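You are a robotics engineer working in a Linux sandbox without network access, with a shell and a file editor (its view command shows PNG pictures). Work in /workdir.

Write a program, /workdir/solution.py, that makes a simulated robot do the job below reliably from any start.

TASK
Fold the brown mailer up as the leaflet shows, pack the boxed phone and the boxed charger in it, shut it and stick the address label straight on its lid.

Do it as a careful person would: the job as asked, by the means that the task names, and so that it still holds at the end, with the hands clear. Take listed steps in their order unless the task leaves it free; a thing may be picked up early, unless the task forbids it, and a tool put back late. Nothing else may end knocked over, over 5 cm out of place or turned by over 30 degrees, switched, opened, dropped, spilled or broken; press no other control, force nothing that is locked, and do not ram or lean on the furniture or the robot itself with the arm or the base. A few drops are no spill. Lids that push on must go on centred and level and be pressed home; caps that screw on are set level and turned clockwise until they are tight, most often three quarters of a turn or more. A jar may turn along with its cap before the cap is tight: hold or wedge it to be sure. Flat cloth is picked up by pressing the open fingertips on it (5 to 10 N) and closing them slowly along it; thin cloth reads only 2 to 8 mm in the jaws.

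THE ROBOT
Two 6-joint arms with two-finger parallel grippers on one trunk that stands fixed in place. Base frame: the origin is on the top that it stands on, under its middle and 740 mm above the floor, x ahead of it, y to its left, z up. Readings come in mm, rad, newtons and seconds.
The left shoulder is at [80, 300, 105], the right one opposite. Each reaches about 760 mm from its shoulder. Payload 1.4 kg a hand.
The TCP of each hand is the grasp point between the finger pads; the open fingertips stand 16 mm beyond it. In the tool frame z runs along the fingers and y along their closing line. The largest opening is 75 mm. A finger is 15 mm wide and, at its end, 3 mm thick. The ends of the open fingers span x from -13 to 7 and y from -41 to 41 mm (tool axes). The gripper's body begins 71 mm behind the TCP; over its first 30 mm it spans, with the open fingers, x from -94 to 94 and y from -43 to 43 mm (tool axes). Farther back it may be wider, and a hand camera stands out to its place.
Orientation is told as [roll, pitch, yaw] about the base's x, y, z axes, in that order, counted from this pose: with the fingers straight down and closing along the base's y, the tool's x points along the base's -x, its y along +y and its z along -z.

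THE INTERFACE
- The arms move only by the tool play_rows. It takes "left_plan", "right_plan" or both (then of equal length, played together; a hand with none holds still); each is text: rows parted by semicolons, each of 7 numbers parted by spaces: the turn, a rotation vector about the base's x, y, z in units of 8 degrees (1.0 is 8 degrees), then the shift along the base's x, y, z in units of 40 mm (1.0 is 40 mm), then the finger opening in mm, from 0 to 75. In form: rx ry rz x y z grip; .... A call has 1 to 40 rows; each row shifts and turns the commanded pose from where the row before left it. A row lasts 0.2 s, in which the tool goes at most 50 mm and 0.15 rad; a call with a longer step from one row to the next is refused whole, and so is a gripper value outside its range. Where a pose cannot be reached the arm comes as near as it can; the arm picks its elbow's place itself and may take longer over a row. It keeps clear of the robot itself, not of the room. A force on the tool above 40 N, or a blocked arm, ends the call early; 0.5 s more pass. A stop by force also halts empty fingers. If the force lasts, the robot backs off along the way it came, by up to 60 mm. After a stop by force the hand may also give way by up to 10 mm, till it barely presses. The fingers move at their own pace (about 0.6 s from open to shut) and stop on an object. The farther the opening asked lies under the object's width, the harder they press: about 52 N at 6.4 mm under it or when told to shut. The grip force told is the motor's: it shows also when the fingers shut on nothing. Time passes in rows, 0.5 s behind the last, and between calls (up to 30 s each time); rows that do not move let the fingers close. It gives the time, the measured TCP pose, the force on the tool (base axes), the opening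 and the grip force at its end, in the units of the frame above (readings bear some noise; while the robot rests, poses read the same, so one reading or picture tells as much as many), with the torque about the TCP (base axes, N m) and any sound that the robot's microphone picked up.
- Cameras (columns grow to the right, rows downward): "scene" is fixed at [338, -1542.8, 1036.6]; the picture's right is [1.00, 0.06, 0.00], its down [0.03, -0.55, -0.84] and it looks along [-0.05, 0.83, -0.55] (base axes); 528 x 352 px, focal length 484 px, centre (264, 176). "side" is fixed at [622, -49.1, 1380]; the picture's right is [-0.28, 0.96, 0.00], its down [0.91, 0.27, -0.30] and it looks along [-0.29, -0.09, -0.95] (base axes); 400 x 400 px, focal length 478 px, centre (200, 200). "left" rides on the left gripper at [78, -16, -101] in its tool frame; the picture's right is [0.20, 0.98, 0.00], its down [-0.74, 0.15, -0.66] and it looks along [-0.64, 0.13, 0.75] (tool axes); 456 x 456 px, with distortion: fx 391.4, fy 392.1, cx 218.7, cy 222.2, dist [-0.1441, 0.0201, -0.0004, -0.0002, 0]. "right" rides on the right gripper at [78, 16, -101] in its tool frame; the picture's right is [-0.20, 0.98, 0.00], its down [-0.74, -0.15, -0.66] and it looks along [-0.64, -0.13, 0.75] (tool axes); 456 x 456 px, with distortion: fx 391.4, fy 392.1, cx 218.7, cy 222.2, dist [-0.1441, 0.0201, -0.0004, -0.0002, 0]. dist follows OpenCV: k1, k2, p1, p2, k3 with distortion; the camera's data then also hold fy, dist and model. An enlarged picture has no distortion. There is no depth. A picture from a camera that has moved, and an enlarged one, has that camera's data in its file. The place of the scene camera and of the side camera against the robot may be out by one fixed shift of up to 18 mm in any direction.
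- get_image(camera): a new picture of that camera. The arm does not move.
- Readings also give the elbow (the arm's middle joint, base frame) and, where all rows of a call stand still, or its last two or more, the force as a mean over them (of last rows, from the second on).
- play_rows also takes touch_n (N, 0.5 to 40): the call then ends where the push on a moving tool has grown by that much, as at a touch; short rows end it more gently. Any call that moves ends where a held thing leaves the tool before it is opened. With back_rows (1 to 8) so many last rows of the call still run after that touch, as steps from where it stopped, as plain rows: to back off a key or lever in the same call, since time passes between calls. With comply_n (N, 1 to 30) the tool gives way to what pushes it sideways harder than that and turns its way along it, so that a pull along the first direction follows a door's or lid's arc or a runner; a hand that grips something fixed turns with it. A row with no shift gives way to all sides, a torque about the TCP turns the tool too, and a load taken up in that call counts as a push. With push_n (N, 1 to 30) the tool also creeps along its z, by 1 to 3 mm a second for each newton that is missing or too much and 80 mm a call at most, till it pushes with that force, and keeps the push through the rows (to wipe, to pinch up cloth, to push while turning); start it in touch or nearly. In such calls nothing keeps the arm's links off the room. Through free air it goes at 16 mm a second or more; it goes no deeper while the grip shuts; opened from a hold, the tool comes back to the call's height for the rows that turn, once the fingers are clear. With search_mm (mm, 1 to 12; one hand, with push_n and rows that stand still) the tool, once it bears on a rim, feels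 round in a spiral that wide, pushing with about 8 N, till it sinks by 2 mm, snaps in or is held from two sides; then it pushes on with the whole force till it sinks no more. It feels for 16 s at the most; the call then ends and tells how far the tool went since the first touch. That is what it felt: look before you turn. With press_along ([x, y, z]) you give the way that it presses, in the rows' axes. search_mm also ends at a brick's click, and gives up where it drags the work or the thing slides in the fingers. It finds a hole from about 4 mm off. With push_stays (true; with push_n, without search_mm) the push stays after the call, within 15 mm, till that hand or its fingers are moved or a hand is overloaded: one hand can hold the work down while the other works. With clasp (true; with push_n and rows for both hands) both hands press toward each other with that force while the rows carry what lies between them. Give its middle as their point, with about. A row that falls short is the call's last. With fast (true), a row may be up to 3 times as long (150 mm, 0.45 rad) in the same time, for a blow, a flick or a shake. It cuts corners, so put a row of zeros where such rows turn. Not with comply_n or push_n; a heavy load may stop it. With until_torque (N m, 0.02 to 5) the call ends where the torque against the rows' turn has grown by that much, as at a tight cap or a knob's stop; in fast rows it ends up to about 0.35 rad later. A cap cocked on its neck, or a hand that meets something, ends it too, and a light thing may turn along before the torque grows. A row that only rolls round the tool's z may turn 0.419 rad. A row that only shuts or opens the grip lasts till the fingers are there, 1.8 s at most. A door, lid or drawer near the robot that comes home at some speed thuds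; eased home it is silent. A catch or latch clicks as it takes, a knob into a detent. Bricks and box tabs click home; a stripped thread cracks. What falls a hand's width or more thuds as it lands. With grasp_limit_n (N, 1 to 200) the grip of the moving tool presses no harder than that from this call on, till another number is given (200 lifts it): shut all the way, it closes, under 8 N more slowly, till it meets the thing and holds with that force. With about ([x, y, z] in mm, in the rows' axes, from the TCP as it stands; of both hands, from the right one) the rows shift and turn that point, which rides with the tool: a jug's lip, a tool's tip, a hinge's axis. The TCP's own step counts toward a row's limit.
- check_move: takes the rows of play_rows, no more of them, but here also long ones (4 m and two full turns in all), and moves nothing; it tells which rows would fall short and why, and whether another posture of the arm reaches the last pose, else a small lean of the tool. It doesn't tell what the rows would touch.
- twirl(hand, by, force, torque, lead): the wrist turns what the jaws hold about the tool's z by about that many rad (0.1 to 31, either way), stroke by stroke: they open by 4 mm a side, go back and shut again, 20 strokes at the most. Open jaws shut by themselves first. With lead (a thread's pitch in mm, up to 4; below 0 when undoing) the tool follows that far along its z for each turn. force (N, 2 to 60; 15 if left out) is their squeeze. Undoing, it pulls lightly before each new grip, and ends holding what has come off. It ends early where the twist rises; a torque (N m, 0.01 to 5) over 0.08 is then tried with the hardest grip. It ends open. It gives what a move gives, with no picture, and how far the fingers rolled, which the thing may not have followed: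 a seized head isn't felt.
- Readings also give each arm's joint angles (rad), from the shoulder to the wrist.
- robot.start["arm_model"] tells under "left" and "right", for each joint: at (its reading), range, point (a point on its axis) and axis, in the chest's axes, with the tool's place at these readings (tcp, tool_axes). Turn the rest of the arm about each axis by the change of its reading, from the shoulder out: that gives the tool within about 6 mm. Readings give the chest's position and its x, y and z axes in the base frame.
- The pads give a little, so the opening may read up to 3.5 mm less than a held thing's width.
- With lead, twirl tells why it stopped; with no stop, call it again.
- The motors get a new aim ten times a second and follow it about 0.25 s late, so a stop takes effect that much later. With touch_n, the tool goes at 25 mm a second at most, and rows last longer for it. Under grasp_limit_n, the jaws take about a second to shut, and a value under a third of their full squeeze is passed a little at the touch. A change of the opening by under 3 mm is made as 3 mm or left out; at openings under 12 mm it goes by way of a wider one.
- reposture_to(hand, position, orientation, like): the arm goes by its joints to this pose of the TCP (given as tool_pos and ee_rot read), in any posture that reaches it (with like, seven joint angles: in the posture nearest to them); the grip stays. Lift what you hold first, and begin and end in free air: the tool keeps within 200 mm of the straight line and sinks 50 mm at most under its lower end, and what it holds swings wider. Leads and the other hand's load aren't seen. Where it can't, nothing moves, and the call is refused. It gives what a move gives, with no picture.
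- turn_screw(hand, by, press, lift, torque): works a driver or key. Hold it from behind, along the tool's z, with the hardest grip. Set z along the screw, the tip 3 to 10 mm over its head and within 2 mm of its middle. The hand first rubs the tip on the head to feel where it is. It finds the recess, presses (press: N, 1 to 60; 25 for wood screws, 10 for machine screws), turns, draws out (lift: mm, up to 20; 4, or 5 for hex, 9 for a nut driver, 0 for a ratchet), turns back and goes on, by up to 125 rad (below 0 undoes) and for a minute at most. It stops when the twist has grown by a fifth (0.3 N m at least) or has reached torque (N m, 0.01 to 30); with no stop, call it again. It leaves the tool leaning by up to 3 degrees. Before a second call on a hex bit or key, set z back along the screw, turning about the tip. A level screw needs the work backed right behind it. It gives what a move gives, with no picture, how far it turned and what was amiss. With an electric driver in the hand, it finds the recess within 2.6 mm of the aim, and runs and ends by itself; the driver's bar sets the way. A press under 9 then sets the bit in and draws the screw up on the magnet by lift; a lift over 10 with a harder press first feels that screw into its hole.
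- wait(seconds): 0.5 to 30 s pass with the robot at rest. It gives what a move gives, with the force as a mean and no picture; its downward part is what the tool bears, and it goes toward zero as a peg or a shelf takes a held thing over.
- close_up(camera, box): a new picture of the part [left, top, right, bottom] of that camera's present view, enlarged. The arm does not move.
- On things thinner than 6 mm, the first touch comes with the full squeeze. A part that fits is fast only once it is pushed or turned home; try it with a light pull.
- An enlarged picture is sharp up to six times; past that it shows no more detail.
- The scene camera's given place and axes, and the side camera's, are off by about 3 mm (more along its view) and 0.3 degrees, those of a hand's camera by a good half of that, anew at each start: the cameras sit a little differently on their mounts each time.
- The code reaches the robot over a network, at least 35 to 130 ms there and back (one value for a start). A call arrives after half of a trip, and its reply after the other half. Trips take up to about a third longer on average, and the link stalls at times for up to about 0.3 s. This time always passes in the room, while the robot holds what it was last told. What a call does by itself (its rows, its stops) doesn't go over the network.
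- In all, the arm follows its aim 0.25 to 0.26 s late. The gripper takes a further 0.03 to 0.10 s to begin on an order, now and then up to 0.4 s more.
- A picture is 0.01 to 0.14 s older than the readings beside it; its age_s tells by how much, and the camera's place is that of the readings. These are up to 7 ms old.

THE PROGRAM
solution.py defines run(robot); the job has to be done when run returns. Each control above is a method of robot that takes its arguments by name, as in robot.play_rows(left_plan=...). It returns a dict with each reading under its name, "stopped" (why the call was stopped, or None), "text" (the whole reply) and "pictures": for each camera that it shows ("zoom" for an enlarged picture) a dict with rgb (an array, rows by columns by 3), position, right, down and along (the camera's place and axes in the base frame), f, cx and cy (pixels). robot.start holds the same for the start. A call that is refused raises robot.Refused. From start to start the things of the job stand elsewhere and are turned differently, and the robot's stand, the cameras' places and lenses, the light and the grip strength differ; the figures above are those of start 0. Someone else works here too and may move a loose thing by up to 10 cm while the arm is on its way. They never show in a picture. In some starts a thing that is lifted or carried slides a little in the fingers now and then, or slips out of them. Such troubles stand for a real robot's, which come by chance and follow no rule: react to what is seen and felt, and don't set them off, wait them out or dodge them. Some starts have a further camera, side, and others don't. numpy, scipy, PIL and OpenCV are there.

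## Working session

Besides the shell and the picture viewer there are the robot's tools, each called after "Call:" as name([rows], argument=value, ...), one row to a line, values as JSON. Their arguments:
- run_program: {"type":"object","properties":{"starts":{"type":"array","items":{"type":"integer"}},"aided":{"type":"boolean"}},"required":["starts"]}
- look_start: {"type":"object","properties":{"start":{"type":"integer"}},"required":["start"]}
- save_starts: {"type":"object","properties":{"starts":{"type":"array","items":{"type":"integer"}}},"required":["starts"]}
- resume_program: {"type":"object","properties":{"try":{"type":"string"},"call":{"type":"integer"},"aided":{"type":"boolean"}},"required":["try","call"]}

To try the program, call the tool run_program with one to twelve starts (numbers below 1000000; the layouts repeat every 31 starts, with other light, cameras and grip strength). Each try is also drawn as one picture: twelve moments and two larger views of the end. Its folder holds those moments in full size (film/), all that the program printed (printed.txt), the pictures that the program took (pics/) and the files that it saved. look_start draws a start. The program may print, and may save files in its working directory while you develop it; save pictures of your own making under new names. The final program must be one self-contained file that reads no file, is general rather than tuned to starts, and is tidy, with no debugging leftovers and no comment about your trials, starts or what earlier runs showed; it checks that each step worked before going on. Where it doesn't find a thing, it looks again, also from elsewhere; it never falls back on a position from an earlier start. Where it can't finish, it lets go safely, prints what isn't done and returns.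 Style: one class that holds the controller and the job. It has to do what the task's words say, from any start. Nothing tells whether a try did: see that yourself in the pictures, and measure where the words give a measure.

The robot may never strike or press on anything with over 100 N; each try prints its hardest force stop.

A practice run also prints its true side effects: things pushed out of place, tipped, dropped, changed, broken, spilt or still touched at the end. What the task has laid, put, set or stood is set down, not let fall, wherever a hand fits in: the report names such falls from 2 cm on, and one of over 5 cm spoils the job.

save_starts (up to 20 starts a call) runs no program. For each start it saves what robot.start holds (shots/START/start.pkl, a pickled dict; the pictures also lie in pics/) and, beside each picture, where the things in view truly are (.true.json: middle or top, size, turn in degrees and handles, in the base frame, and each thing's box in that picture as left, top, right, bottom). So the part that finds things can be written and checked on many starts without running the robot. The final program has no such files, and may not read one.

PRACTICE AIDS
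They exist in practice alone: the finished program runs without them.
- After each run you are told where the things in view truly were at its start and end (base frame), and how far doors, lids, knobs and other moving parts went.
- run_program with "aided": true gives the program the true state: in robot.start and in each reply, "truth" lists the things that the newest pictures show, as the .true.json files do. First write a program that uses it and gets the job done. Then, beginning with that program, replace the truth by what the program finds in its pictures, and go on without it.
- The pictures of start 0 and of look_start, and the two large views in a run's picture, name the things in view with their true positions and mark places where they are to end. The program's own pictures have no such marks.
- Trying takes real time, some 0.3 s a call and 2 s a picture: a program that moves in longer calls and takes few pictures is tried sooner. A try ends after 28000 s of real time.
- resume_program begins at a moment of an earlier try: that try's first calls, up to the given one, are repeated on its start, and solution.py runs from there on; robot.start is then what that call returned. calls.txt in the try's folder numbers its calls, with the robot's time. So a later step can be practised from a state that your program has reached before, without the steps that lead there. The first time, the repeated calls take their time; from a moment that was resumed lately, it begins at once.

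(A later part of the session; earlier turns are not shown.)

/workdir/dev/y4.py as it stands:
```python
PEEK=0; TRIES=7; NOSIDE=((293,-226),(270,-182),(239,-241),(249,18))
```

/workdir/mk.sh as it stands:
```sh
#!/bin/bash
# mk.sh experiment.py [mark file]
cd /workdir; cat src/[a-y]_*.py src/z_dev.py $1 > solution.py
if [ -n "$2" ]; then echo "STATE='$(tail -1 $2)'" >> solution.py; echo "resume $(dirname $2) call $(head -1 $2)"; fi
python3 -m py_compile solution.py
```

```bash
cd /workdir; cat src/h_job.py; cat src/z_dev.py
```

```text
    # ---------------------------------------------------------------- packing and labelling

    def best_grasp(self, name, hand, grasps, opening, offsets):
        """Which of some grasps on a thing suits a hand best, also when shifted by each offset, and its cost.

        The earlier grasps are preferred.
        """
        if name not in self.things:
            return None, np.inf
        poses = self.things[name] @ shift([(0, 0, 0), *offsets])[:, None] @ grasps
        costs = self.trouble(hand, poses, np.array(self.room_blocks([name])), opening, margin=4).max(0)
        costs += np.arange(len(grasps)) / 5
        best = costs.argmin()
        return Record(grasp=grasps[best], balls=self.balls_at(hand, poses[0, best], opening)), costs[best]

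    def come_near(self, name, hand, near, opening):
        """Take a hand to a pose in a thing's frame, and return that frame as it is seen from there."""
        was = self.things[name]
        self.make_room(hand, [was @ near])
        self.travel(hand, was @ near, opening)
        top = apply(was, [(0, 0, SIZES[name][2])])
        views = [self.snap(hand), *[self.zoom(camera, top, 170) for camera in self.fixed_cameras]]
        if not self.find_thing(name, views, was):
            frame = self.settle_thing(name, views, was)[1]
            in_sight = self.support(views, lambda view: self.thing_outline(name, frame, view))
            require(len(in_sight) > 15 and in_sight.mean() > 0.7, f'the {name} is not where it was')
            self.place_thing(name, frame)
        require(norm(((self.things[name] - was) @ near)[:3, 3]) < 12, f'the {name} was moved')
        return self.things[name]

    def take_up(self, name, task, centres, radius):
        """Note that a hand holds a thing, which some balls in the thing's frame stand for."""
        grasp = task.way.fetch.grasp
        self.held = Record(name=name, hand=task.hand, way=task.way, origin=self.things.pop(name) @ grasp,
                           load=vec(*apply(inverse(grasp), centres).T, radius))

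    def pack_ways(self, name):
        """Set a boxed thing across the mailer's floor, or on the phone."""
        base, width = CARD + SIZES['phone'][2] * (name != 'phone'), SIZES[name][1]
        for hand, lean in product(HANDS, (0, -10, 10, -20, 20, 30, 40)):
            roll, along, end = grid((0, -10, 10), (10, 0, 20, -10, -20), SIDES).T
            grasps = tip_pose(tool_axes(90 - 90 * end, lean, roll), vec(along * end, 0, 5))
            fetch, cost = self.best_grasp(name, hand, grasps, width + 19, [(0, 0, 55)])
            for side in SIDES if cost < 2 * GOOD else ():
                def at(height, give, opening=width - 6, then=None):
                    along = apply(fetch.grasp, TIP)[0] * np.sign(fetch.grasp[0, 0])
                    return stop((5, side * (along + 5), height), tool_axes(90 * side, lean), give,
                                opening=opening, then=then)
                stops = [at(95, (10, 12, 0)), at(62, (4, 6, 0)), at(base + 8, (0, 0, 0), then=self.set_down),
                         at(base + 28, (2, 3, 0), width + 12), at(80, (10, 12, 0), width + 12)]
                yield way(stops, LID[2:], cost=cost + abs(lean) / 14, hands=[hand], fetch=fetch, loose=True)

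    def pick_up(self, name, task):
        """Take a boxed thing by its long sides."""
        hand, grasp, (length, width, _) = task.hand, task.way.fetch.grasp, SIZES[name]
        goal = self.come_near(name, hand, raised(backed(grasp, 25), 25), width + 19) @ grasp
        if self.move(hand, backed(goal, 25), goal, step=8):
            self.strain(hand, goal, 8, within=1.5)
        if norm(self.tip(hand) - apply(goal, TIP)) < 8:
            self.move(hand, grip=width - 6, rest=2)
        if self.grasps(hand, name):
            self.take_up(name, task, vec(np.linspace(-0.5, 0.5, 5) * (length - width / 2), 0, 9), width / 2)
        self.move(hand, backed(goal, 25), raised(backed(goal, 25), 35), step=8,
                  grip=None if self.held else width + 19)
        require(self.held, f'the fingers missed the {name}')

    def set_down(self, task):
        """Lower the held thing until it is borne, and let go of it."""
        require(self.held, 'the hand is empty')
        self.move(task.hand, rest=3, push_n=3, press_along=[0, 0, -1])
        name, self.held = self.held.name, None
        self.finished.add(name)
        self.move(task.hand, grip=SIZES[name][1] + 12)

    def pack(self, name, task):
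        if not self.held:
            self.pick_up(name, task)
        self.follow(task)

    def find_again(self, name):
        """Find a thing that has been lost from sight; one that has slipped into the mailer may stay there."""
        require(self.seek(name), f'the {name} was not found')
        corners = apply(inverse(self.box) @ self.things[name], grid((-0.5, 0.5), (-0.5, 0.5), [0]) * SIZES[name])
        if name != 'label' and (abs(corners[:, :2]) < (70, 106)).all():
            self.finished.add(name)
            del self.things[name]

    def label_ways(self):
        """Lay the label on the lid from the edge that the fingers hold; the other hand sticks it down.

        A label that is held by a corner turns a little as it flattens, so it starts turned the other way.
        """
        for hand, side, slant in product(HANDS, SIDES, (0, 20)):
            def grasp(tilt, height):
                axes = rotation((0, 0, -side * slant)) @ axes_along(vec(0, side * cos(tilt), -sin(tilt)), (-1, 0, 0))
                return tip_pose(axes, vec(36, -16 * side, height), (0, 0, 16))

            grasps = np.array([grasp(tilt, 73) for tilt in range(25, 50, 5)])
            fetch, cost = self.best_grasp('label', hand, grasps, 26, [(25, -25 * side, 5), PEEL[-1]])
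            for tilt, yaw in product((28, 40), (0, 180)) if cost < 2 * GOOD else ():
                frame = flat_pose(0, LABEL_ASIDE, yaw + side * (1.5 + slant / 14)) @ shift((0, 0, 66))

                def at(x, y, z, give=(0, 0, 0), **more):
                    target = frame @ shift((x, -side * y, z)) @ grasp(tilt, 6)
                    return stop(apply(target, TIP), target[:3, :3], give, SHUT, **more)

                hang = 46 * sin(tilt)
                stops = [at(0, 0, 75, (15, 15, 15)),
                         at(0, 0, hang + 12, firm=8, then=partial(self.straighten, grasp(0, 66), frame)),
                         at(0, 0, hang + 6, firm=8), at(0, 0, hang - 8, firm=8),
                         at(0, 2, 0, firm=8, then=self.stick), at(0, 2, 5, opening=12, firm=1),
                         at(24, 32, 11, opening=12, firm=1), at(24, 32, 35, (10, 10, 10), opening=12)]
                hold = brace(apply(frame, (-18, 8 * side, 4)), (6, 6), force=5, skip=['lid'], start=4)
                yield way(stops, ['lid'], hold, cost + tilt / 14 - 2 + slant / 20, hands=[hand], fetch=fetch)

    def straighten(self, grasp, goal, task):
        """See how the label lies in the fingers, and shift the stops that lay it on to make up for that."""
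        frame, goal = self.tool(task.hand) @ inverse(grasp), task.box @ goal
        points = apply(frame, grid((-0.5, 0.5), (-0.5, 0.5), [1]) * SIZES['stuck label'])
        views = [self.zoom(camera, points) for camera in self.fixed_cameras]
        for attempt in range(3):
            views = [view for view in views if unit(apply(inverse(frame), view.eye[:3, 3]) - (0, 0, 66))[2] > 0.45]
            support, seen = self.settle_thing('stuck label', views, frame) if views else (0, frame)
            if support > 0.6:
                task.poses[:] = goal @ inverse(seen) @ frame @ inverse(goal) @ task.poses
                break
            views += self.watch(points) if attempt < 2 else []

    def stick(self, task):
        self.held = None
        with suppress(RuntimeError):
            self.set_hold(task)

    def label(self, task):
        """Pinch the label where it overhangs the feeder, peel it off, and lay it on."""
        if not self.held:
            hand, grasp = task.hand, task.way.fetch.grasp
            frame = self.come_near('label', hand, shift(vec(25, np.copysign(25, grasp[1, 3]), 5)) @ grasp, 30)
            self.move(hand, frame @ grasp, step=6)
            self.strain(hand, frame @ grasp, 8, within=1)
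            self.move(hand, grip=0, rest=2)
            self.move(hand, *frame @ shift(PEEL) @ grasp, step=4)
            self.take_up('label', task, [(-20, 0, 70), (15, 0, 70)], 38)
        self.follow(task)

    def rub_ways(self):
        """Press the label down from end to end."""
        frame = flat_pose(0, LABEL_ASIDE, 0) if self.label_place is None else self.label_place
        for camera, lean in product(range(0, 360, 90), (0, 20)):
            opening = 0 if camera % 180 else 30
            stops = [stop(apply(frame, (x, 0, z)), tool_axes(camera, lean), (0, 10, 25), opening=opening)
                     for x in range(-36, 37, 18) for z in (76, 59, 76)]
            stops[-1].then = lambda task: self.finished.add('rubbing')
            yield way([stop(stops[0].place + (0, 0, 30), stops[0].axes, (10, 10, 25)), *stops], ['lid'],
                      cost=lean / 10 + camera % 180 / 45)

    # ---------------------------------------------------------------- the job

    def stages(self):
        """The steps in their order; those of one stage are best done with the mailer in one place."""
        def step(name, ways, done, run=self.follow, weight=5, thing=None):
            return Record(name=name, ways=lambda: list(ways()), done=done, run=run, weight=weight, thing=thing,
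                          tries=0, moves=0)

        def fold(name, ways, hinge, least, weight=5, covered=lambda: False):
            new = step(name, ways, lambda: self.folds[hinge] > least - 3 * new.tries or covered(), weight=weight)
            return new

        yield [fold('raise the front wall', self.front_ways, 'front', 54)]
        yield [fold('raise the back wall', self.back_ways, 'back', 45),
               *[fold(f'crease the {WALLS[end]} wall', partial(self.crease_ways, end), WALLS[end], 83, 3 + 2 * end)
                 for end in (-1, 1)]]
        boxes, costs, _ = self.carries()
        for side in sorted(SIDES, key=lambda side: min(costs + self.outlook([*self.side_ways(side)], boxes, 9))):
            yield [*[fold(f'fold a {WALLS[end]} ear in', partial(self.ear_ways, end, side), (WALLS[end] + ' ear', side),
                          75, covered=lambda: self.folds['outer', side] > 25) for end in SIDES],
                   step('roll a side wall in', partial(self.side_ways, side), lambda: ('inner', side) in self.fast,
                        partial(self.roll, side), 9)]
        yield [fold('fold the flap', self.flap_ways, 'flap', 54),
               *[fold('fold a wing', partial(self.wing_ways, side), ('wing', side), 80) for side in SIDES]]
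        yield [*[step(f'pack the {name}', partial(self.pack_ways, name), partial(self.finished.issuperset, [name]),
                      partial(self.pack, name), 9, name) for name in ('phone', 'charger')],
               step('shut the lid', self.shut_ways, lambda: self.is_shut(self.folds), weight=12),
               step('stick the label on', self.label_ways, lambda: self.label_place is not None, self.label, 20,
                    'label'),
               step('press the label down', self.rub_ways, lambda: 'rubbing' in self.finished, weight=0)]

    def attempt(self, step, later):
        """Make one try at a step and look at the outcome, or else find what it needs or move the mailer for it."""
        if step.thing and step.thing not in self.things and not self.held:
            step.tries += 2
            return self.find_again(step.thing)
        ways = [self.held.way] if self.held else step.ways()
        task = self.best_task(ways, self.box, 5)
        cost = task.cost + np.min([self.prospect(later, self.box[None], margin) for margin in (5, 9)])
        if cost > GOOD * (1 + step.moves) and step.moves < 6:
            bring = self.find_place(ways, later, min(cost, 2 * HOPELESS))
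            if bring:
                step.moves += 1
                return bring()
        require(task.cost < HOPELESS, 'the arms find no way to do it')
        step.run(task)
        self.look(task.way.skip)
        step.tries += 1

    def back_off(self):
        """Draw back each hand that is at the mailer or at a thing."""
        self.anchor(*HANDS)
        for hand in HANDS:
            if gaps(self.balls_now(hand)[:4], self.surroundings()).min() < 20:
                self.withdraw(hand, 50)

    def do_stage(self, stage):
        """Work on the first step of a stage that isn't seen to be done, until there is none.

        After a setback, the work goes on only once the mailer has been seen again.
        """
        setbacks, unsure = [], False
        while todo := [step for step in stage if not step.done()] or stage[-1:] * unsure:
            require(todo[0].tries < 6, f'cannot {todo[0].name}: six tries failed')
            require(len(setbacks) < 8, f'cannot {todo[0].name}: {setbacks and setbacks[-1]}')
            try:
                if unsure:
                    self.back_off()
                    self.look(HINGES)
                else:
                    self.attempt(todo[0], todo[1:])
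                unsure = False
            except self.failures as failure:
                setbacks.append(failure)
                unsure = True

    def let_go(self):
        """Put a held thing back where it was taken from, and take both hands clear."""
        self.back_off()
        if self.held:
            hand, origin = self.held.hand, self.held.origin
            self.travel(hand, raised(origin, 60))
            self.move(hand, origin, step=6)
            self.held = None
            self.move(hand, grip=self.opening(hand) + 15)
            self.withdraw(hand, 60)

    def undone(self):
        straight = 'rubbing' in self.finished and abs(wrap(yaw_of(self.label_place), 180)) < 6
        parts = {'folding the mailer': all(('inner', side) in self.fast for side in SIDES),
                 'packing the phone': 'phone' in self.finished, 'packing the charger': 'charger' in self.finished,
                 'shutting the mailer': self.is_shut(self.folds), 'sticking the label on straight': straight}
        return [part for part, done in parts.items() if not done]

    def work(self):
        try:
            self.survey()
            for stage in self.stages():
                self.do_stage(stage)
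        except Exception as failure:
            print(f'Giving up: {failure}.')
            with suppress(*self.failures):
                self.let_go()
        if self.undone():
            print(f'Not done: {", ".join(self.undone())}.')


def run(robot):
    MailerJob(robot).work()

import pickle, base64, traceback, zlib, time
np.set_printoptions(precision=1, suppress=True, linewidth=200)
SKIP=('left_','right_','time','chest','right joints','left joints','hardest press','stops so far')
NAMES={'front wall':'front','back wall':'back','lid':'lid','tuck flap':'flap'}
for w,s_ in(('left',-1),('right',1)):
    NAMES.update({w+' front ear':('front ear',s_),w+' back ear':('back ear',s_),w+' outer wall':('outer',s_),w+' wall top':('rim',s_),w+' inner wall':('inner',s_)})
TN={'phone':'boxed phone','charger':'boxed charger','label':'address label','feeder':'label feeder'}
def short(k): return k if isinstance(k,str) else ''.join(w[0] for w in k[0].split())+'+-'[k[1]<0]
def true_state(truth,near):
    m=truth['brown mailer']; y=yaw_of(near); F={}
    for k,t in truth.items():
        if 'now' in t: F[NAMES.get(k) or (('wing',-1 if 'left' in k else 1) if 'left' in k or 'right' in k else 'flap')]=t['now'] or 0.
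    return flat_pose(m['centre'][0],m['centre'][1],y+wrap(m['yaw']-90-y,180)),F
def xyy(M): return np.r_[M[:2,3],yaw_of(M)]
class Proxy:
    def __init__(s,robot,dev): s.r,s.d=robot,dev; s.start=robot.start; s.Refused=robot.Refused
    def __getattr__(s,name):
        def call(**k):
            r=getattr(s.r,name)(**k); s.d.n+=1; s.d.note(r); return r
        return call
class Dev(MailerJob):
    def __init__(s,robot):
        s.f=open('log.txt','w'); s.rec=[]; s.n=0; s.truth={}; s.shown=0; s.dry='dry' in vars(type(robot)); robot=Proxy(robot,s)
        if 'STATE' in globals():
            s.__dict__.update(pickle.loads(zlib.decompress(base64.b64decode(STATE)))); s.robot=robot; s.failures=(RuntimeError,ValueError,LookupError,robot.Refused); s.reading=robot.start; s.sheet=s.flat_sheet()
        else:
            if any(norm(np.subtract(p,t['centre'][:2]))<4 for p in NOSIDE for t in robot.start.get('truth',[]) if t['name']=='brown mailer'): robot.start=dict(robot.start,pictures={k:v for k,v in robot.start['pictures'].items() if k!='side'})
            MailerJob.__init__(s,robot)
        globals()['print']=lambda *a,p=print,**k: p(*a,**k) if k else s.log('NOTE',*a)
        s.note(robot.start)
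    def log(s,*a): print(*a,file=s.f,flush=True)
    def at(s): return f"#{s.n} {s.reading['time']:.0f}s"
    def note(s,r):
        for t in r.get('truth',[]) or []: s.truth[t['name'].replace('brown mailer ','')]=dict(t,at=s.n)
    def take(s,r):
        MailerJob.take(s,r)
        extra=[l for l in r['text'].split('\n') if not l.startswith(SKIP) and 'changed by as much' not in l and l.strip()]
        key=re.sub(r'[-\d.]+','',' '.join(extra)); same=key==getattr(s,'key',''); s.key=key
        if extra and not same: s.log('   >>',s.at(),' | '.join(extra).replace(', approached as far as the arm can','').replace('; the commanded pose is now the measured one','').replace(' (the readings are from after the stop)','')[:200])
    def view(s,cam,p):
        s.rec.append(dict(cam=cam,pic=dict(p,rgb=cv2.imencode('.png',p['rgb'][:,:,::-1])[1]),n=s.n,r={k:v for k,v in s.reading.items() if k not in('pictures','text','truth','arm_model')},truth=dict(s.truth),box=s.box,folds=dict(s.folds),things=dict(s.things),edge=s.edge,err=dict(s.errors),wall=s.wall))
        return MailerJob.view(s,cam,p)
    def angles(s,tag=''):
        if 'brown mailer' not in s.truth: return s.log(f'  E{s.at()}',tag,xyy(s.box),' '.join(f'{short(k)}={v:.0f}' for k,v in s.folds.items() if abs(v)>3))
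        B,F=true_state(s.truth,s.box); d=xyy(s.box)-xyy(B); d[2]=wrap(d[2])
        old=getattr(s,'F1',{}); s.F1=dict(F); s.F0=dict(F)
        s.log(f'  T{s.at()}',tag,xyy(B).round(),*['err',d.round()]*bool(norm(d)>2.5),*['TILT',s.truth['brown mailer']['tilt']]*bool(s.truth['brown mailer']['tilt']),' '.join(f"{short(k)}={F[k]:.0f}"+(f'({s.folds[k]-F[k]:+.0f})' if abs(s.folds[k]-F[k])>4.5 else '') for k in HINGES if k in F and max(abs(F[k]-old.get(k,0)),abs(s.folds[k]-F[k])-2)>2.5))
    def misses(s):
        out=[]
        for n,F in s.things.items():
            T=s.truth.get(TN.get(n))
            if T and n!='feeder': out.append(f"{n} {np.r_[F[:2,3]-T['centre'][:2],wrap(yaw_of(F)-T['yaw']+90*(n=='label'),180)]}")
        return ' '.join(out)
    def mark(s,name):
        s.wait(0.5)
        st={k:v for k,v in s.__dict__.items() if k not in('robot','failures','f','rec','reading','shown','sheet','dry','stick','step','trace','backdrop')}; st['backdrop']=s.backdrop
        st['cameras']={k:dict(v,rgb=np.zeros(v['rgb'].shape,np.uint8)) for k,v in s.cameras.items()}
        open(f'mark_{name}.txt','w').write(f'{s.n}\n'+base64.b64encode(zlib.compress(pickle.dumps(st))).decode())
    def sync(s,things=()):
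        s.box,F=true_state(s.truth,s.box); s.folds.update(F)
        for n in things:
            x=s.truth.get(TN[n])
            if x: s.things[n]=flat_pose(*x['centre'][:2],x['yaw']-90*(n=='label')+90*(n!='label' and x['size'][1]>x['size'][0]))
            if n=='label': s.things['feeder']=s.things['label']@shift((-LABEL_ON_FEEDER,0,0))
    def survey(s):
        if s.box is not None: return
        MailerJob.survey(s); s.angles('survey'); s.log('  edge',round(s.edge),'wall',round(s.wall),s.misses())
    def calibrate(s,views,reaches):
        r=MailerJob.calibrate(s,views,reaches)
        if len(r)<len(views)-2: s.log('  calib',len(r),len(views))
        return r
    def track(s,*a):
        r=MailerJob.track(s,*a); s.q.append(f'{r[0]:.2f}'); return r
    def look(s,touched=()):
        s.q=[]
        try: MailerJob.look(s,touched)
        finally: s.angles('q'+','.join(s.q) if len(s.q)>1 or s.q<['0.80'] else '')
        if s.label_place is not None:
            t=s.truth.get('address label'); s.log('  label',xyy(s.label_place),*([] if not t else [apply(inverse(true_state(s.truth,s.box)[0]),t['centre']),wrap(t['yaw']-s.truth['brown mailer']['yaw'],180),t['tilt']]))
    def seek(s,name):
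        s.log('  seek',name,s.at()); r=MailerJob.seek(s,name); s.log('  ->',r,s.at(),s.misses()); return r
    def find_thing(s,name,views,near=None):
        r=MailerJob.find_thing(s,name,views,near)
        if near is not None: s.log('  at',s.at(),r,s.misses().split(name)[-1].split(']')[0],*(['moved',xyy(inverse(near)@s.things[name])] if r and norm(xyy(inverse(near)@s.things[name]))>4 else []))
        return r
    def carry(s,grips,boxes):
        s.log(s.at(),'carry',*[f'{h[0]}{apply(g,TIP).round()}' for h,g in grips.items()],'to',xyy(boxes[-1]).round()); return MailerJob.carry(s,grips,boxes)
    def peek(s,tag,hand):
        s.zoom('side',s.mailer_points()[::6]) if getattr(s,'where','')!='label' else [s.zoom(k,s.tip(hand)[None],90) for k in ('side','scene')]; R=s.box[:3,:3].T
        s.log(f"   {s.at()} {tag} {hand[0]}{apply(inverse(s.box),s.tip(hand)).round()} lag{(R@s.lag(hand)).round()} F{(R@s.force(hand)).round()} w{s.opening(hand):.0f}",s.changes())
    def changes(s):
        if 'brown mailer' not in s.truth: return ''
        B,F=true_state(s.truth,s.box); old=getattr(s,'F0',{}); d=xyy(inverse(s.box)@B); out=[f'box{d.round()}']*bool(norm(d)>2.5)+[f'{short(k)}={v:.0f}' for k,v in F.items() if abs(v-old.get(k,0))>1.5]
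        s.F0={**old,**{k:v for k,v in F.items() if abs(v-old.get(k,0))>1.5}}
        if getattr(s,'where','')=='label': t=s.truth['address label']; out.append(f"L{apply(inverse(B),t['centre']).round()} {wrap(t['yaw']-90-yaw_of(B),180):.0f} t{t['tilt']}")
        return ' '.join(out+['TILT']*bool(s.truth['brown mailer']['tilt']))
    def set_hold(s,task):
        MailerJob.set_hold(s,task); h=OTHER[task.hand]; d=rotate(inverse(s.box),s.tip(h)-apply(task.hold,TIP))
        if norm(d[:2])>4.5: s.log(f'   hold skid {d.round()}')
        if norm(s.force(h))>29 or PEEK: s.log('   hold F',s.force(h))
    def bear(s,*a):
        s.loud=PEEK>1; MailerJob.bear(s,*a); s.loud=False
    def label(s,task):
        s.loud=PEEK>1; s.where='label'; MailerJob.label(s,task); s.where=''; s.loud=False
    def settle_thing(s,name,views,frame):
        r=MailerJob.settle_thing(s,name,views,frame)
        if s.held and name=='stuck label' and abs(frame[2,2])<0.99: s.log('  in hand',s.at(),[v.camera for v in views],round(r[0],2),xyy(inverse(frame)@r[1]))
        return r
    def latch(s,task):
        s.loud='latch'; s.trace=[]; s.brief(task.hand); MailerJob.latch(s,task); s.loud=False
        if len(s.trace)>5: s.log('   latch',' | '.join(s.trace))
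    def brief(s,hand): s.trace.append(f"{apply(inverse(s.box),s.tip(hand))[1:].round()} F{s.force(hand)[2]:.0f} w{s.opening(hand):.1f}")
    def move(s,hand,*a,**k):
        r=MailerJob.move(s,hand,*a,**k)
        if getattr(s,'loud',0)=='latch':
            s.brief(hand)
            if len(s.trace)%4==3 and 'click' not in s.heard and 'brown mailer' in s.truth: s.zoom(s.fixed_cameras[0],s.mailer_points()[::6]); s.trace.append(s.changes()); s.trace[-2:]=[' '.join(s.trace[-2:])]
        elif getattr(s,'loud',0): s.peek('mv',hand)
        return r
    def follow(s,task):
        s.tries+=1; s.loud=False
        if s.tries>TRIES: raise KeyboardInterrupt
        H=task.hold; s.log(s.at(),'do',task.hand[0],f'cost {task.cost:.1f}/{task.way.cost:.1f}',*([] if H is None else ['hold',apply(inverse(task.box)@H,TIP).round(),'z',(inverse(task.box)@H)[:3,2]]))
        for k,at in enumerate(task.way.stops):
            if (at.firm or at.then or s.k in ALL) and (PEEK or s.k in ALL):
                def then(task,old=at.then,k=k):
                    if old: old(task)
                    s.peek(f's{k}',task.hand)
                task.way.stops[k]=Record(**dict(vars(at),then=then))
        MailerJob.follow(s,task)
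    def attempt(s,step,later):
        if step is not getattr(s,'step',None):
            s.step=None; s.mark(f'{getattr(s,"k",0)+1:02}'); s.k=getattr(s,'k',0)+1; s.log(f'== {s.k}',step.name,s.at()); s.tries=0; s.step=step
            if s.k>LAST: raise KeyboardInterrupt
        try: MailerJob.attempt(s,step,later)
        except Exception as e: s.log('  SETBACK',s.at(),tb()[4:]); raise
PEEK=False; TRIES=9; LAST=99; ALL=(); NOSIDE=()
def exp(c): c.work()
def tb():
    import sys; e=sys.exc_info(); return 'EXC '+repr(e[1])[:200]+' '+'>'.join(f'{f.name}:{f.lineno}' for f in traceback.extract_tb(e[2])[1:])
def run(robot):
    c=Dev(robot); t=time.time()
    try: exp(c)
    except BaseException: c.log(tb())
    finally: c.log('end',c.at(),f'real {time.time()-t:.0f} cpu {time.process_time():.0f}'); pickle.dump(c.rec,open('rec.pkl','wb'))
```

```bash
cd /workdir; cat src/g_fold.py; ./mk.sh dev/y4.py; time python3 tools/dry.py 4 | tail -30
```

```text
    # ---------------------------------------------------------------- folding

    def riding(self, name, folds, place, axes, give, **more):
        """A stop that is given in the flat blank's frame and rides with a panel."""
        panel = panel_poses({**self.folds, **folds})[name]
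        return stop(apply(panel, place), panel[:3, :3] @ axes, give, folds, **more)

    def bear(self, end, task):
        """Press a leaning wall nearly flat and keep it there, so that it springs back to upright."""
        for _ in range(14):
            force = rotate(inverse(self.box), self.force(task.hand))
            tip = apply(inverse(self.box), self.tip(task.hand)) + GIVE_PER_N * force
            angle = bearing(vec(end * tip[0] - 66.4, tip[2] - CARD / 2))
            if angle > 153 or norm(force) > 34:
                break
            along, across = vec(end * cos(angle), 0, sin(angle)), vec(-end * sin(angle), 0, cos(angle))
            ahead = min(7, 160 - angle) * across + np.clip(force @ along / 2, -4, 4) * along
            if not self.nudge(task.hand, rotate(self.box, ahead), step=4):
                break
        self.wait(10)

    def front_ways(self):
        """Hook a fingertip under the front wall, where it hangs over the table's edge, and raise it."""
        for side, y in product(SIDES, (-80, -45, 45, 80)):
            def at(place, angle):
                return stop(place, tool_axes(180, 0.3 * angle - 35, side * (45 - 0.1 * angle)), (10, 10, 10),
                            {'front': angle}, point=(6, 0, 16))
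            stops = [at(place, 0) for place in ((160, y, 30), (150, y, -15), (116, y, -15))]
            stops += [at(wall_point(1, a, 48, y) - (14 * sin(a), 0, 1.5), a) for a in range(0, 121, 20)]
            stops[-1].then = self.pause(2)
            stops += [at(wall_point(1, 80, 60, y, 12), 68), at(wall_point(1, 70, 85, y, 25), 68)]
            yield way(stops, FRONT, brace((-20, y / 2, 7), (25, 60)), abs(y) / 60, {'front': 62})

    def back_ways(self):
        """Hook a fingertip under the flap, where it hangs over the table's edge, and raise lid and back wall as one.

        A lid that has given way at its own crease stands clear, and the fingertip goes under the wall itself.
        """
        radius, aside = (224, 57) if self.folds['lid'] < 35 else (44, 82)
        for side, lean in product(SIDES, (0, 15, 30)):
            def at(place, angle):
                return stop(place, pitched_axes(side, lean, -56), (10, 10, 10), {'back': angle})
            y = -side * aside
            stops = [at((-66.4 - radius - out, y, z), 0) for out, z in ((58, 28), (48, -15), (0, -15))]
            stops += [at(wall_point(-1, a, radius, y, 2), a) for a in range(5, 111, 15)]
            stops[-1].then = self.pause(3)
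            stops += [at(wall_point(-1, 85, radius, y, 5), 85), at(wall_point(-1, 65, radius + 10, y, 40), 62)]
            yield way(stops, BACK, LID_BRACE, lean / 20, {'back': 62})

    def crease_ways(self, end):
        """Fold a raised wall far over from its outer face."""
        name, radius = WALLS[end], 55 - 5 * end
        for side, lean, y in product(SIDES, (0, 20), (-25, 25)):
            def at(angle, behind, fold=90):
                return stop(wall_point(end, angle, radius, y, behind), pitched_axes(side, lean, 52 * end), (10, 12, 12),
                            {name: min(angle, fold)})
            start = self.folds[name]
            stops = [at(start + 10, 45, start), *[at(angle, -2) for angle in np.linspace(start, 135, 5)]]
            stops[-1].then, stops[-1].folds[name] = partial(self.bear, end), 120 + 30 * end
            stops += [at(130, 2), at(105, 2), at(80, 2), at(80, 30)]
            touched, hold = (FRONT, brace((-22, y, 7), (8, 30))) if end > 0 else (BACK, LID_BRACE)
            yield way(stops, touched, hold, lean / 20, dict(zip(touched, (92, -38, -38, -28))))

    def ear_ways(self, end, side):
        """Push an ear round from its outer face, far beyond square."""
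        name = (WALLS[end] + ' ear', side)
        start = min(0, self.folds[name])

        def at(angle, radius=50, height=None, behind=4, fold=None, **more):
            height = height or np.interp(angle, (60, 130), (16, 24))
            place = apply(panel_poses({WALLS[end]: 90, name: angle})[name],
                          (end * (66.4 + height), side * (104.8 + radius), -behind))
            roll = side * np.interp(fold or angle, (60, 130), (52, 25))
            return stop(place, rolled_axes(20, roll), (10, 15, 20), **more)

        stops = [at(start, 60, 70, 32), at(start, behind=28), *map(at, np.linspace(start, 150, 8)[:-1]),
                 at(150, firm=15, then=self.pause(10)), at(125), at(100), at(80, 50, 75, fold=130)]
        yield way(stops, [name], brace((10, -40 * side, 7), (20, 30)), result={name: 90})

    def side_ways(self, side):
        """Raise a side from beyond the table's edge, and roll its inner wall down with one finger on each wall."""
        walls = [(part, side) for part in ('outer', 'rim', 'inner')]

        def at(x, y, z, roll=54, **more):
            return stop((x, side * y, z), rolled_axes(25, side * roll), (0, 12 + roll / 7, 0), **more)

        def around(inner, outer, **more):
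            return astride(*[vec(15, side * y, z) for y, z in (inner, outer)], rolled_axes(25, 0), **more)

        stops = [at(end * x, 94, z) for end in SIDES for x, z in ((54, 82), (52, 53), (28, 51), (26, 82))]
        stops += [at(-42, 265, 30), at(-42, 260, -12), at(-42, 212, -12)]
        stops += [at(min(15, 1.2 * a - 42), 108.2 + 103 * cos(a) - 14 * sin(a) * (a < 60), 1.5 + 103 * sin(a))
                  for a in (10, 30, 50, 70, 88)]
        tips = [((84, 94), (124, 54)), ((84, 78), (114, 50)), ((91, 68), (111, 50)), ((94, 57), (110, 46)),
                ((95, 51), (110, 43))]
        if self.folds['outer', side] > 25:
            stops = [around((160, 130), (203, 69)), around((120, 86), (163, 25)), around((97, 97), (140, 36))]
            tips = [((84, 90), (122, 44)), ((80, 72), (113, 42)), ((80, 52), (111, 40)), ((90, 46), (110, 38))]
        stops += [around(inner, outer, firm=15) for inner, outer in tips]
        stops[-1].then = self.crease_rim
        stops += [around((88, 30), (111, 28), firm=5),
                  at(15, 105.5, 27, -5, opening=24, firm=1, then=self.latch), at(15, 105, 95, 0, opening=30)]
        yield way(stops, walls + [('front ear', side), ('back ear', side)], brace((10, -40 * side, 7), (20, 30)),
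                  result=dict(zip(walls, (90, 81, 99))))

    def roll(self, side, task):
        self.heard = ''
        self.follow(task)
        if 'click' in self.heard:
            latched = {**dict.fromkeys((*task.way.skip, *WALLS.values()), 90), **task.way.result}
            self.folds.update(latched)
            self.fast.update(latched)

    def crease_rim(self, task):
        """Wedge the fingers down over a double wall, so that it keeps its fold at the top and not further down."""
        self.move(task.hand, grip=0, rest=6, grasp_limit_n=10)
        on_wall = self.opening(task.hand) > 3
        if on_wall and self.nudge(task.hand, vec(0, 0, -18), step=2):
            self.wait(5)
        self.move(task.hand, grip=24, grasp_limit_n=200)
        require(on_wall, 'the fingers slipped off the side wall')

    def latch(self, task):
        """Squeeze a double wall until its tabs are over their slots, then ease the grip and stroke it down."""
        hand, start = task.hand, self.aim[task.hand]
        for depth, squeeze in ((0, 6), (3, 3)):
            if 'click' in self.heard:
                break
            self.move(hand, raised(start, depth), step=4)
            self.move(hand, raised(start, depth - 8), grip=0, step=2)
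            self.move(hand, rest=4, grasp_limit_n=squeeze)
            if 'click' not in self.heard:
                self.move(hand, raised(start, -18), step=2)
            self.move(hand, grip=24, rest=2, grasp_limit_n=200)

    def flap_ways(self):
        """Pinch the flap from its end and turn it far over."""
        start, lid = self.folds['flap'], self.folds['lid']
        for side, slant in product(SIDES, (65, 50)):
            axes = axes_along(vec(cos(slant), -side * sin(slant), 0), vec(sin(slant), side * cos(slant), 0))

            def at(angle, opening=0, back=0, then=None):
                return self.riding('flap', {'flap': angle, 'lid': lid - angle / 10},
                                   (-273, 45 * side, 1.5) - back * axes[:, 2], axes,
                                   (10, 15, 10) if back else (0, 5, 0), opening=opening, then=then)
            stops = [at(start, 36, 70), at(start, 36), *map(at, np.linspace(start, 122, 8)[:-1]),
                     at(122, then=self.pause(10)), at(105), at(88), at(70), at(70, 30), at(70, 30, 62)]
            yield way(stops, ['flap', 'lid'], brace((20, -55 * side, 7), (10, 15)), (65 - slant) / 15, {'flap': 70})

    def wing_ways(self, side):
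        """Push a wing round with one finger, and nip it nearly flat against the lid with the other behind the lid."""
        name = ('wing', side)
        for camera, slant in product(SIDES, (80, 62)):
            axes = axes_along(vec(cos(slant), -side * sin(slant), 0), camera * vec(sin(slant), side * cos(slant), 0))

            def at(out, height, opening=60, tilt=8, sway=0, **more):
                place = (np.interp(out, (-20, 20), (-195, -168)), side * (96.4 + out), height - opening / 2)
                return self.riding('lid', {'lid': self.folds['lid'] + sway}, place,
                                   rotation((side * tilt, 0, 0)) @ axes, (6, 8, 0), opening=opening, **more)

            stops = [at(85, -22), at(40, -18), at(35, 14, sway=12, firm=12), at(24, 27, sway=12, firm=12),
                     at(10, 37, sway=7)]
            if self.folds[name] > 45:
                stops = [at(70, 36)]
            stops += [at(-12, 37), at(-32, 28, 40, 4), at(-36, 6, 12, 0, firm=1, then=self.pause(4)),
                      at(-32, 28, 40, 4), at(-5, 34), at(30, 34), at(70, 34)]
            yield way(stops, [name, 'lid'], brace((-25, 30 * side, 7), (15, 40)), (80 - slant) / 18, {name: 92})

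    def shut_ways(self):
        """Curl the flap in between the open fingers and press the lid down, with the other hand behind the mailer.

        A lid that stands open is creased first. The fingertip then bears on the root of the flap and toward the
        lid's crease, which holds the mailer down.
        """
        start, flap = 90 - self.folds['lid'], self.folds['flap']
        for side, lean in product(SIDES, (0, 14, 28)):
            def over(rise, above=2, then=None):
                pitch, short = np.interp(rise, (20, 110), (-5, -20)), np.interp(rise, (80, 115), (7, -2))
                place = flap_point(rise, flap, 14, above, short) - 14 * vec(cos(pitch), 0, -sin(pitch))
                return stop(place, pitched_axes(side, lean, pitch), (8, 15, 15), {'lid': 90 - rise}, 28, then=then)

            def around(rise, curl=120, above=0, slope=None, opening=None, **more):
                first = lid_point(rise, 32, 1.5 + above)
                span = flap_point(rise, curl, 36) - first
                if slope is not None:
                    span = (opening or norm(span)) * vec(cos(slope), 0, sin(slope))
                return astride(first, first + span, pitched_axes(side, lean, 0), folds={'lid': 90 - rise}, **more)

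            crease = [over(start, 30), *map(over, np.linspace(start, 14, 8)[:-1]), over(14, then=self.pause(6)),
                      over(26), over(40), over(52, 25)] if start > 65 else []
            rest = 51 if crease else start
            stops = [*crease, around(rest, above=25, slope=rest - 48, opening=75)]
            stops += [around(rise, curl, firm=25)
                      for rise, curl in ((38, flap), (37, 92), (34, 120), (26, 120), (19, 120))]
            stops += [around(17, slope=-15, firm=1), around(10, slope=5, firm=25),
                      around(1, slope=5, firm=25, then=lambda task: self.press(task.hand, 8, 6)),
                      around(1, above=40, slope=5)]
            hold = brace((-70, 0, 36), (0, 40), pitched_axes(*grid(SIDES, (0, 20, 35), [-35]).T), force=0,
                         skip=['back'], start=len(crease))
            yield way(stops, ['front', *LID], hold, lean / 12, {'lid': 39} if crease else SHUT,
                      until=len(crease) or None, loose=True)
#149 276s carry l[-40. 125.   8.] r[ -40. -125.    8.] to [308.  59.  23.]
#161 306s do l cost 2.2/0.8 hold [-20. -53.   7.] z [ 0.1  0.2 -1. ]
#173 341s carry l[83. 55. 36.] to [323.  89. 103.]
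#181 364s do r cost 1.4/0.0 hold [ 33. -15.   7.] z [-0.2  0.  -1. ]
#194 410s do r cost 0.7/0.0 hold [33.  0.  7.] z [-0.2  0.  -1. ]
#209 450s do l cost 0.1/0.0 hold [-14.  25.   7.] z [ 0.  0. -1.]
#225 504s carry l[65. 25. 36.] to [323.  29. 153.]
#232 523s do l cost 0.8/0.0 hold [30. 40.  7.] z [ 0.  0. -1.]
#245 574s do l cost 2.5/0.0 hold [30. 40.  7.] z [ 0.  0. -1.]
#258 625s do l cost 0.7/0.0 hold [30. 55.  7.] z [ 0.  0. -1.]
#282 697s carry r[66. 55. 36.] to [ 308.   29. -157.]
#289 714s do r cost 0.7/0.0 hold [ 30. -25.   7.] z [ 0.  0. -1.]
#302 760s do r cost 2.1/0.0 hold [ 30. -25.   7.] z [ 0.  0. -1.]
#315 807s do r cost 2.2/0.0 hold [ 30. -40.   7.] z [ 0.   0.2 -1. ]
#339 873s carry r[66. 55. 36.] to [ 323.   29. -167.]
#346 888s do l cost 0.3/0.0 hold [30. 63.  7.] z [ 0.  0. -1.]
#359 940s do r cost 1.8/0.0 hold [-25.  10.   7.] z [-0.2  0.1 -1. ]
#377 997s do l cost 3.8/0.0 hold [-10. -30.   7.] z [-0.2 -0.2 -0.9]
#394 1048s carry r[66. 55. 36.] to [323. -61.  23.]
#410 1079s do r cost 0.0/0.0
#425 1113s do l cost 4.4/4.4
#431 1127s do l cost 2.7/1.2 hold [-70.  -0.  36.] z [ 0.6 -0.  -0.8]
#436 1153s do l cost 2.7/1.2 hold [-70.  -0.  36.] z [ 0.6 -0.  -0.8]
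#459 1200s do l cost 0.0/0.0 hold [18. 12. 70.] z [ 0.  0. -1.]
  in hand #464 1216s ['side'] 0.12 [  9.1 -15.7  15.6]
  in hand #466 1219s ['side', 'right'] 0.12 [  9.1 -15.7  15.6]
  in hand #468 1221s ['side', 'right', 'right'] 0.12 [  9.1 -15.7  15.6]
#480 1249s do r cost 0.0/0.0
end #484 1264s real 95 cpu 103

real	1m35.488s
user	1m40.762s
sys	0m2.215s
```

Call:
run_program(starts=[375,376,381,383,385,388,389,390,391,392,394,395], aided=true)

```text
start 375: the program ran to its end; ended at 1691 s after 714 calls; force stops 0; side effects: none; picture: runs/115_start375/film.png
truly, at the start (base frame, mm): brown mailer middle [270.0, -182.0, 2.0], turned 117.0 degrees; boxed phone middle [313.0, -671.0, 9.0], turned 99.0 degrees; brown mailer inside top [266.0, -184.0, 3.0], turned 117.0 degrees; boxed charger middle [131.0, -635.0, 10.0], turned -149.0 degrees; address label middle [192.0, 113.0, 75.0], turned 70.0 degrees; brown mailer left front ear middle [417.0, -258.0, 2.0], turned to -0.0 degrees (shut 90.0, open 0.0); brown mailer left wall top middle [349.0, -338.0, 2.0], turned to 0.0 degrees (shut 90.0, open 0.0); brown mailer left outer wall middle [333.0, -307.0, 2.0], turned to 0.0 degrees (shut 90.0, open 0.0); brown mailer left inner wall middle [365.0, -369.0, 2.0], turned to 0.0 degrees (shut 90.0, open 0.0); brown mailer left back ear middle [245.0, -346.0, 2.0], turned to 0.0 degrees (shut 90.0, open 0.0); brown mailer front wall middle [357.0, -138.0, 2.0], turned to 0.0 degrees (shut 90.0, open 0.0); brown mailer back wall middle [182.0, -226.0, 2.0], turned to -0.0 degrees (shut 90.0, open 0.0); brown mailer left lid wing middle [150.0, -378.0, 2.0], turned to 0.0 degrees (shut 90.0, open 0.0); label feeder middle [156.0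, 126.0, 38.0], turned 70.0 degrees; brown mailer right front ear middle [295.0, -18.0, 2.0], turned to -0.0 degrees (shut 90.0, open 0.0); brown mailer lid middle [97.0, -270.0, 2.0], turned to 0.0 degrees (shut 90.0, open 0.0)
truly, at the end (base frame, mm): brown mailer middle [334.0, -111.0, 2.0], turned 38.0 degrees; boxed phone middle [337.0, -114.0, 12.0], turned -141.0 degrees; brown mailer inside top [332.0, -108.0, 3.0], turned 38.0 degrees; boxed charger middle [332.0, -117.0, 31.0], turned 38.0 degrees; address label middle [345.0, -100.0, 64.0], turned 37.0 degrees; brown mailer back wall middle [293.0, -59.0, 33.0], turned to 90.5 degrees (shut 90.0, open 0.0); brown mailer left wall top middle [252.0, -176.0, 65.0], turned to 82.6 degrees (shut 90.0, open 0.0); brown mailer lid middle [334.0, -110.0, 62.0], turned to 91.5 degrees (shut 90.0, open 0.0); brown mailer left lid wing middle [261.0, -169.0, 39.0], turned to 97.2 degrees (shut 90.0, open 0.0); brown mailer left inner wall middle [255.0, -174.0, 34.0], turned to 96.7 degrees (shut 90.0, open 0.0); brown mailer left outer wall middle [249.0, -178.0, 33.0], turned to 89.6 degrees (shut 90.0, open 0.0); brown mailer left back ear middle [230.0, -148.0, 31.0], turned to 89.6 degrees (shut 90.0, open 0.0); brown mailer left front ear middle [275.0, -205.0, 32.0], turned to 89.6 degrees (shut 90.0, open 0.0); brown mailer right back ear middle [395.0, -17.0, 31.0], turned to 89.6 degrees (shut 90.0, open 0.0); brown mailer right wall top middle [417.0, -46.0, 65.0], turned to 82.8 degrees (shut 90.0, open 0.0); brown mailer right lid wing middle [408.0, -52.0, 39.0], turned to 97.2 degrees (shut 90.0, open 0.0)
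truly, parts that move: brown mailer left front ear turns from 90 (shut) to 0 (open) degrees: -0 at the start, -71.1 to 150.4 on the way, 89.6 at the end; brown mailer left wall top turns from 90 (shut) to 0 (open) degrees: 0 at the start, 0 to 100.3 on the way, 82.6 at the end; brown mailer left outer wall turns from 90 (shut) to 0 (open) degrees: 0 at the start, 0 to 90.4 on the way, 89.6 at the end; brown mailer left inner wall turns from 90 (shut) to 0 (open) degrees: 0 at the start, 0 to 109 on the way, 96.7 at the end; brown mailer left back ear turns from 90 (shut) to 0 (open) degrees: 0 at the start, -77.1 to 144.4 on the way, 89.6 at the end; brown mailer front wall turns from 90 (shut) to 0 (open) degrees: 0 at the start, 0 to 158.9 on the way, 89.6 at the end; brown mailer back wall turns from 90 (shut) to 0 (open) degrees: -0 at the start, -0 to 160.7 on the way, 90.5 at the end; brown mailer left lid wing turns from 90 (shut) to 0 (open) degrees: 0 at the start, 0 to 167.9 on the way, 97.2 at the end

start 376: the program ran to its end; ended at 1346 s after 551 calls; force stops 0; side effects: none; picture: runs/115_start376/film.png
truly, at the start (base frame, mm): brown mailer middle [263.0, 59.0, 2.0], turned 93.0 degrees; boxed phone middle [286.0, -313.0, 9.0], turned -107.0 degrees; brown mailer inside top [259.0, 59.0, 3.0], turned 93.0 degrees; boxed charger middle [154.0, -248.0, 10.0], turned 93.0 degrees; address label middle [242.0, 392.0, 75.0], turned 80.0 degrees; brown mailer right front ear middle [353.0, 198.0, 2.0], turned to -0.0 degrees (shut 90.0, open 0.0); brown mailer right inner wall middle [253.0, 268.0, 2.0], turned to 0.0 degrees (shut 90.0, open 0.0); brown mailer right wall top middle [255.0, 234.0, 2.0], turned to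 0.0 degrees (shut 90.0, open 0.0); brown mailer right outer wall middle [256.0, 199.0, 2.0], turned to 0.0 degrees (shut 90.0, open 0.0); brown mailer left inner wall middle [272.0, -150.0, 2.0], turned to 0.0 degrees (shut 90.0, open 0.0); label feeder middle [205.0, 399.0, 38.0], turned 80.0 degrees; brown mailer left wall top middle [270.0, -116.0, 2.0], turned to 0.0 degrees (shut 90.0, open 0.0); brown mailer left front ear middle [365.0, -71.0, 2.0], turned to -0.0 degrees (shut 90.0, open 0.0); brown mailer front wall middle [360.0, 63.0, 2.0], turned to 0.0 degrees (shut 90.0, open 0.0); brown mailer left outer wall middle [269.0, -81.0, 2.0], turned to 0.0 degrees (shut 90.0, open 0.0); brown mailer right back ear middle [160.0, 190.0, 2.0], turned to 0.0 degrees (shut 90.0, open 0.0)
truly, at the end (base frame, mm): brown mailer middle [319.0, 3.0, 2.0], turned 55.0 degrees; boxed phone middle [322.0, -5.0, 12.0], turned -126.0 degrees; brown mailer inside top [316.0, 5.0, 3.0], turned 55.0 degrees; boxed charger middle [154.0, -248.0, 10.0], turned 93.0 degrees; address label middle [242.0, 392.0, 75.0], turned 80.0 degrees; brown mailer left wall top middle [258.0, -83.0, 65.0], turned to 82.3 degrees (shut 90.0, open 0.0); brown mailer left outer wall middle [256.0, -86.0, 33.0], turned to 89.6 degrees (shut 90.0, open 0.0); brown mailer left inner wall middle [260.0, -80.0, 34.0], turned to 97.0 degrees (shut 90.0, open 0.0); brown mailer left back ear middle [228.0, -61.0, 32.0], turned to 89.6 degrees (shut 90.0, open 0.0); brown mailer left front ear middle [288.0, -104.0, 32.0], turned to 89.6 degrees (shut 90.0, open 0.0); brown mailer left lid wing middle [195.0, -24.0, 133.0], turned to 97.9 degrees (shut 90.0, open 0.0); brown mailer back wall middle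 [265.0, 42.0, 33.0], turned to 89.3 degrees (shut 90.0, open 0.0); brown mailer front wall middle [373.0, -36.0, 33.0], turned to 90.4 degrees (shut 90.0, open 0.0); brown mailer lid middle [234.0, 63.0, 118.0], turned to -33.6 degrees (shut 90.0, open 0.0); orange t-shirt middle [-121.0, -344.0, 53.0], its own corners (two of the hem, then the upper outer ends) [[-213.0, -316.0, 2.0], [-167.0, -333.0, 1.0], [-211.0, -407.0, 15.0], [-199.0, -389.0, 5.0]], the middle of its top edge [-99.0, -344.0, 94.0], 11% lying open; brown mailer tuck flap middle [216.0, 76.0, 196.0], turned to 62.7 degrees (shut 90.0, open 0.0)
truly, parts that move: brown mailer right front ear turns from 90 (shut) to 0 (open) degrees: -0 at the start, -75.5 to 163.1 on the way, 89.6 at the end; brown mailer right inner wall turns from 90 (shut) to 0 (open) degrees: 0 at the start, 0 to 111 on the way, 98.4 at the end; brown mailer right wall top turns from 90 (shut) to 0 (open) degrees: 0 at the start, 0 to 100.1 on the way, 80.9 at the end; brown mailer right outer wall turns from 90 (shut) to 0 (open) degrees: 0 at the start, -0.1 to 90.4 on the way, 89.6 at the end; brown mailer left inner wall turns from 90 (shut) to 0 (open) degrees: 0 at the start, 0 to 110.8 on the way, 97 at the end; brown mailer left wall top turns from 90 (shut) to 0 (open) degrees: 0 at the start, 0 to 100 on the way, 82.3 at the end; brown mailer left front ear turns from 90 (shut) to 0 (open) degrees: -0 at the start, -75.5 to 159.3 on the way, 89.6 at the end; brown mailer front wall turns from 90 (shut) to 0 (open) degrees: 0 at the start, 0 to 160.5 on the way, 90.4 at the end

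start 381: the program ran to its end; ended at 1341 s after 579 calls; force stops 1, the hardest at 40 N; side effects: none; picture: runs/115_start381/film.png
truly, at the start (base frame, mm): brown mailer middle [271.0, -229.0, 2.0], turned 73.0 degrees; boxed phone middle [318.0, -631.0, 9.0], turned -31.0 degrees; brown mailer inside top [267.0, -228.0, 3.0], turned 73.0 degrees; boxed charger middle [161.0, -581.0, 10.0], turned 18.0 degrees; address label middle [182.0, 96.0, 75.0], turned 111.0 degrees; brown mailer front wall middle [364.0, -259.0, 2.0], turned to 0.0 degrees (shut 90.0, open 0.0); brown mailer left front ear middle [323.0, -387.0, 2.0], turned to -0.0 degrees (shut 90.0, open 0.0); brown mailer right front ear middle [404.0, -130.0, 2.0], turned to -0.0 degrees (shut 90.0, open 0.0); brown mailer left outer wall middle [229.0, -363.0, 2.0], turned to 0.0 degrees (shut 90.0, open 0.0); brown mailer left wall top middle [218.0, -396.0, 2.0], turned to 0.0 degrees (shut 90.0, open 0.0); brown mailer right outer wall middle [313.0, -96.0, 2.0], turned to 0.0 degrees (shut 90.0, open 0.0); brown mailer left inner wall middle [208.0, -429.0, 2.0], turned to 0.0 degrees (shut 90.0, open 0.0); brown mailer back wall middle [177.0, -200.0, 2.0], turned to -0.0 degrees (shut 90.0, open 0.0); brown mailer right wall top middle [324.0, -63.0, 2.0], turned to 0.0 degrees (shut 90.0, open 0.0); brown mailer left back ear middle [138.0, -329.0, 2.0], turned to 0.0 degrees (shut 90.0, open 0.0); brown mailer right inner wall middle [334.0, -30.0, 2.0], turned to 0.0 degrees (shut 90.0, open 0.0)
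truly, at the end (base frame, mm): brown mailer middle [312.0, -89.0, 2.0], turned 49.0 degrees; boxed phone middle [311.0, -93.0, 12.0], turned 49.0 degrees; brown mailer inside top [309.0, -86.0, 3.0], turned 49.0 degrees; boxed charger middle [311.0, -92.0, 31.0], turned 48.0 degrees; address label middle [324.0, -73.0, 64.0], turned 47.0 degrees; brown mailer right back ear middle [355.0, 14.0, 31.0], turned to 89.6 degrees (shut 90.0, open 0.0); brown mailer right wall top middle [382.0, -10.0, 65.0], turned to 82.5 degrees (shut 90.0, open 0.0); brown mailer right outer wall middle [384.0, -7.0, 33.0], turned to 89.6 degrees (shut 90.0, open 0.0); brown mailer right inner wall middle [379.0, -13.0, 34.0], turned to 96.8 degrees (shut 90.0, open 0.0); brown mailer right lid wing middle [374.0, -19.0, 39.0], turned to 98.1 degrees (shut 90.0, open 0.0); brown mailer left wall top middle [243.0, -168.0, 65.0], turned to 82.8 degrees (shut 90.0, open 0.0); label feeder middle [146.0, 82.0, 38.0], turned 111.0 degrees; brown mailer left front ear middle [271.0, -192.0, 32.0], turned to 89.6 degrees (shut 90.0, open 0.0); brown mailer right front ear middle [409.0, -34.0, 32.0], turned to 89.6 degrees (shut 90.0, open 0.0); brown mailer front wall middle [363.0, -133.0, 33.0], turned to 89.7 degrees (shut 90.0, open 0.0); brown mailer left lid wing middle [250.0, -160.0, 39.0], turned to 96.0 degrees (shut 90.0, open 0.0)
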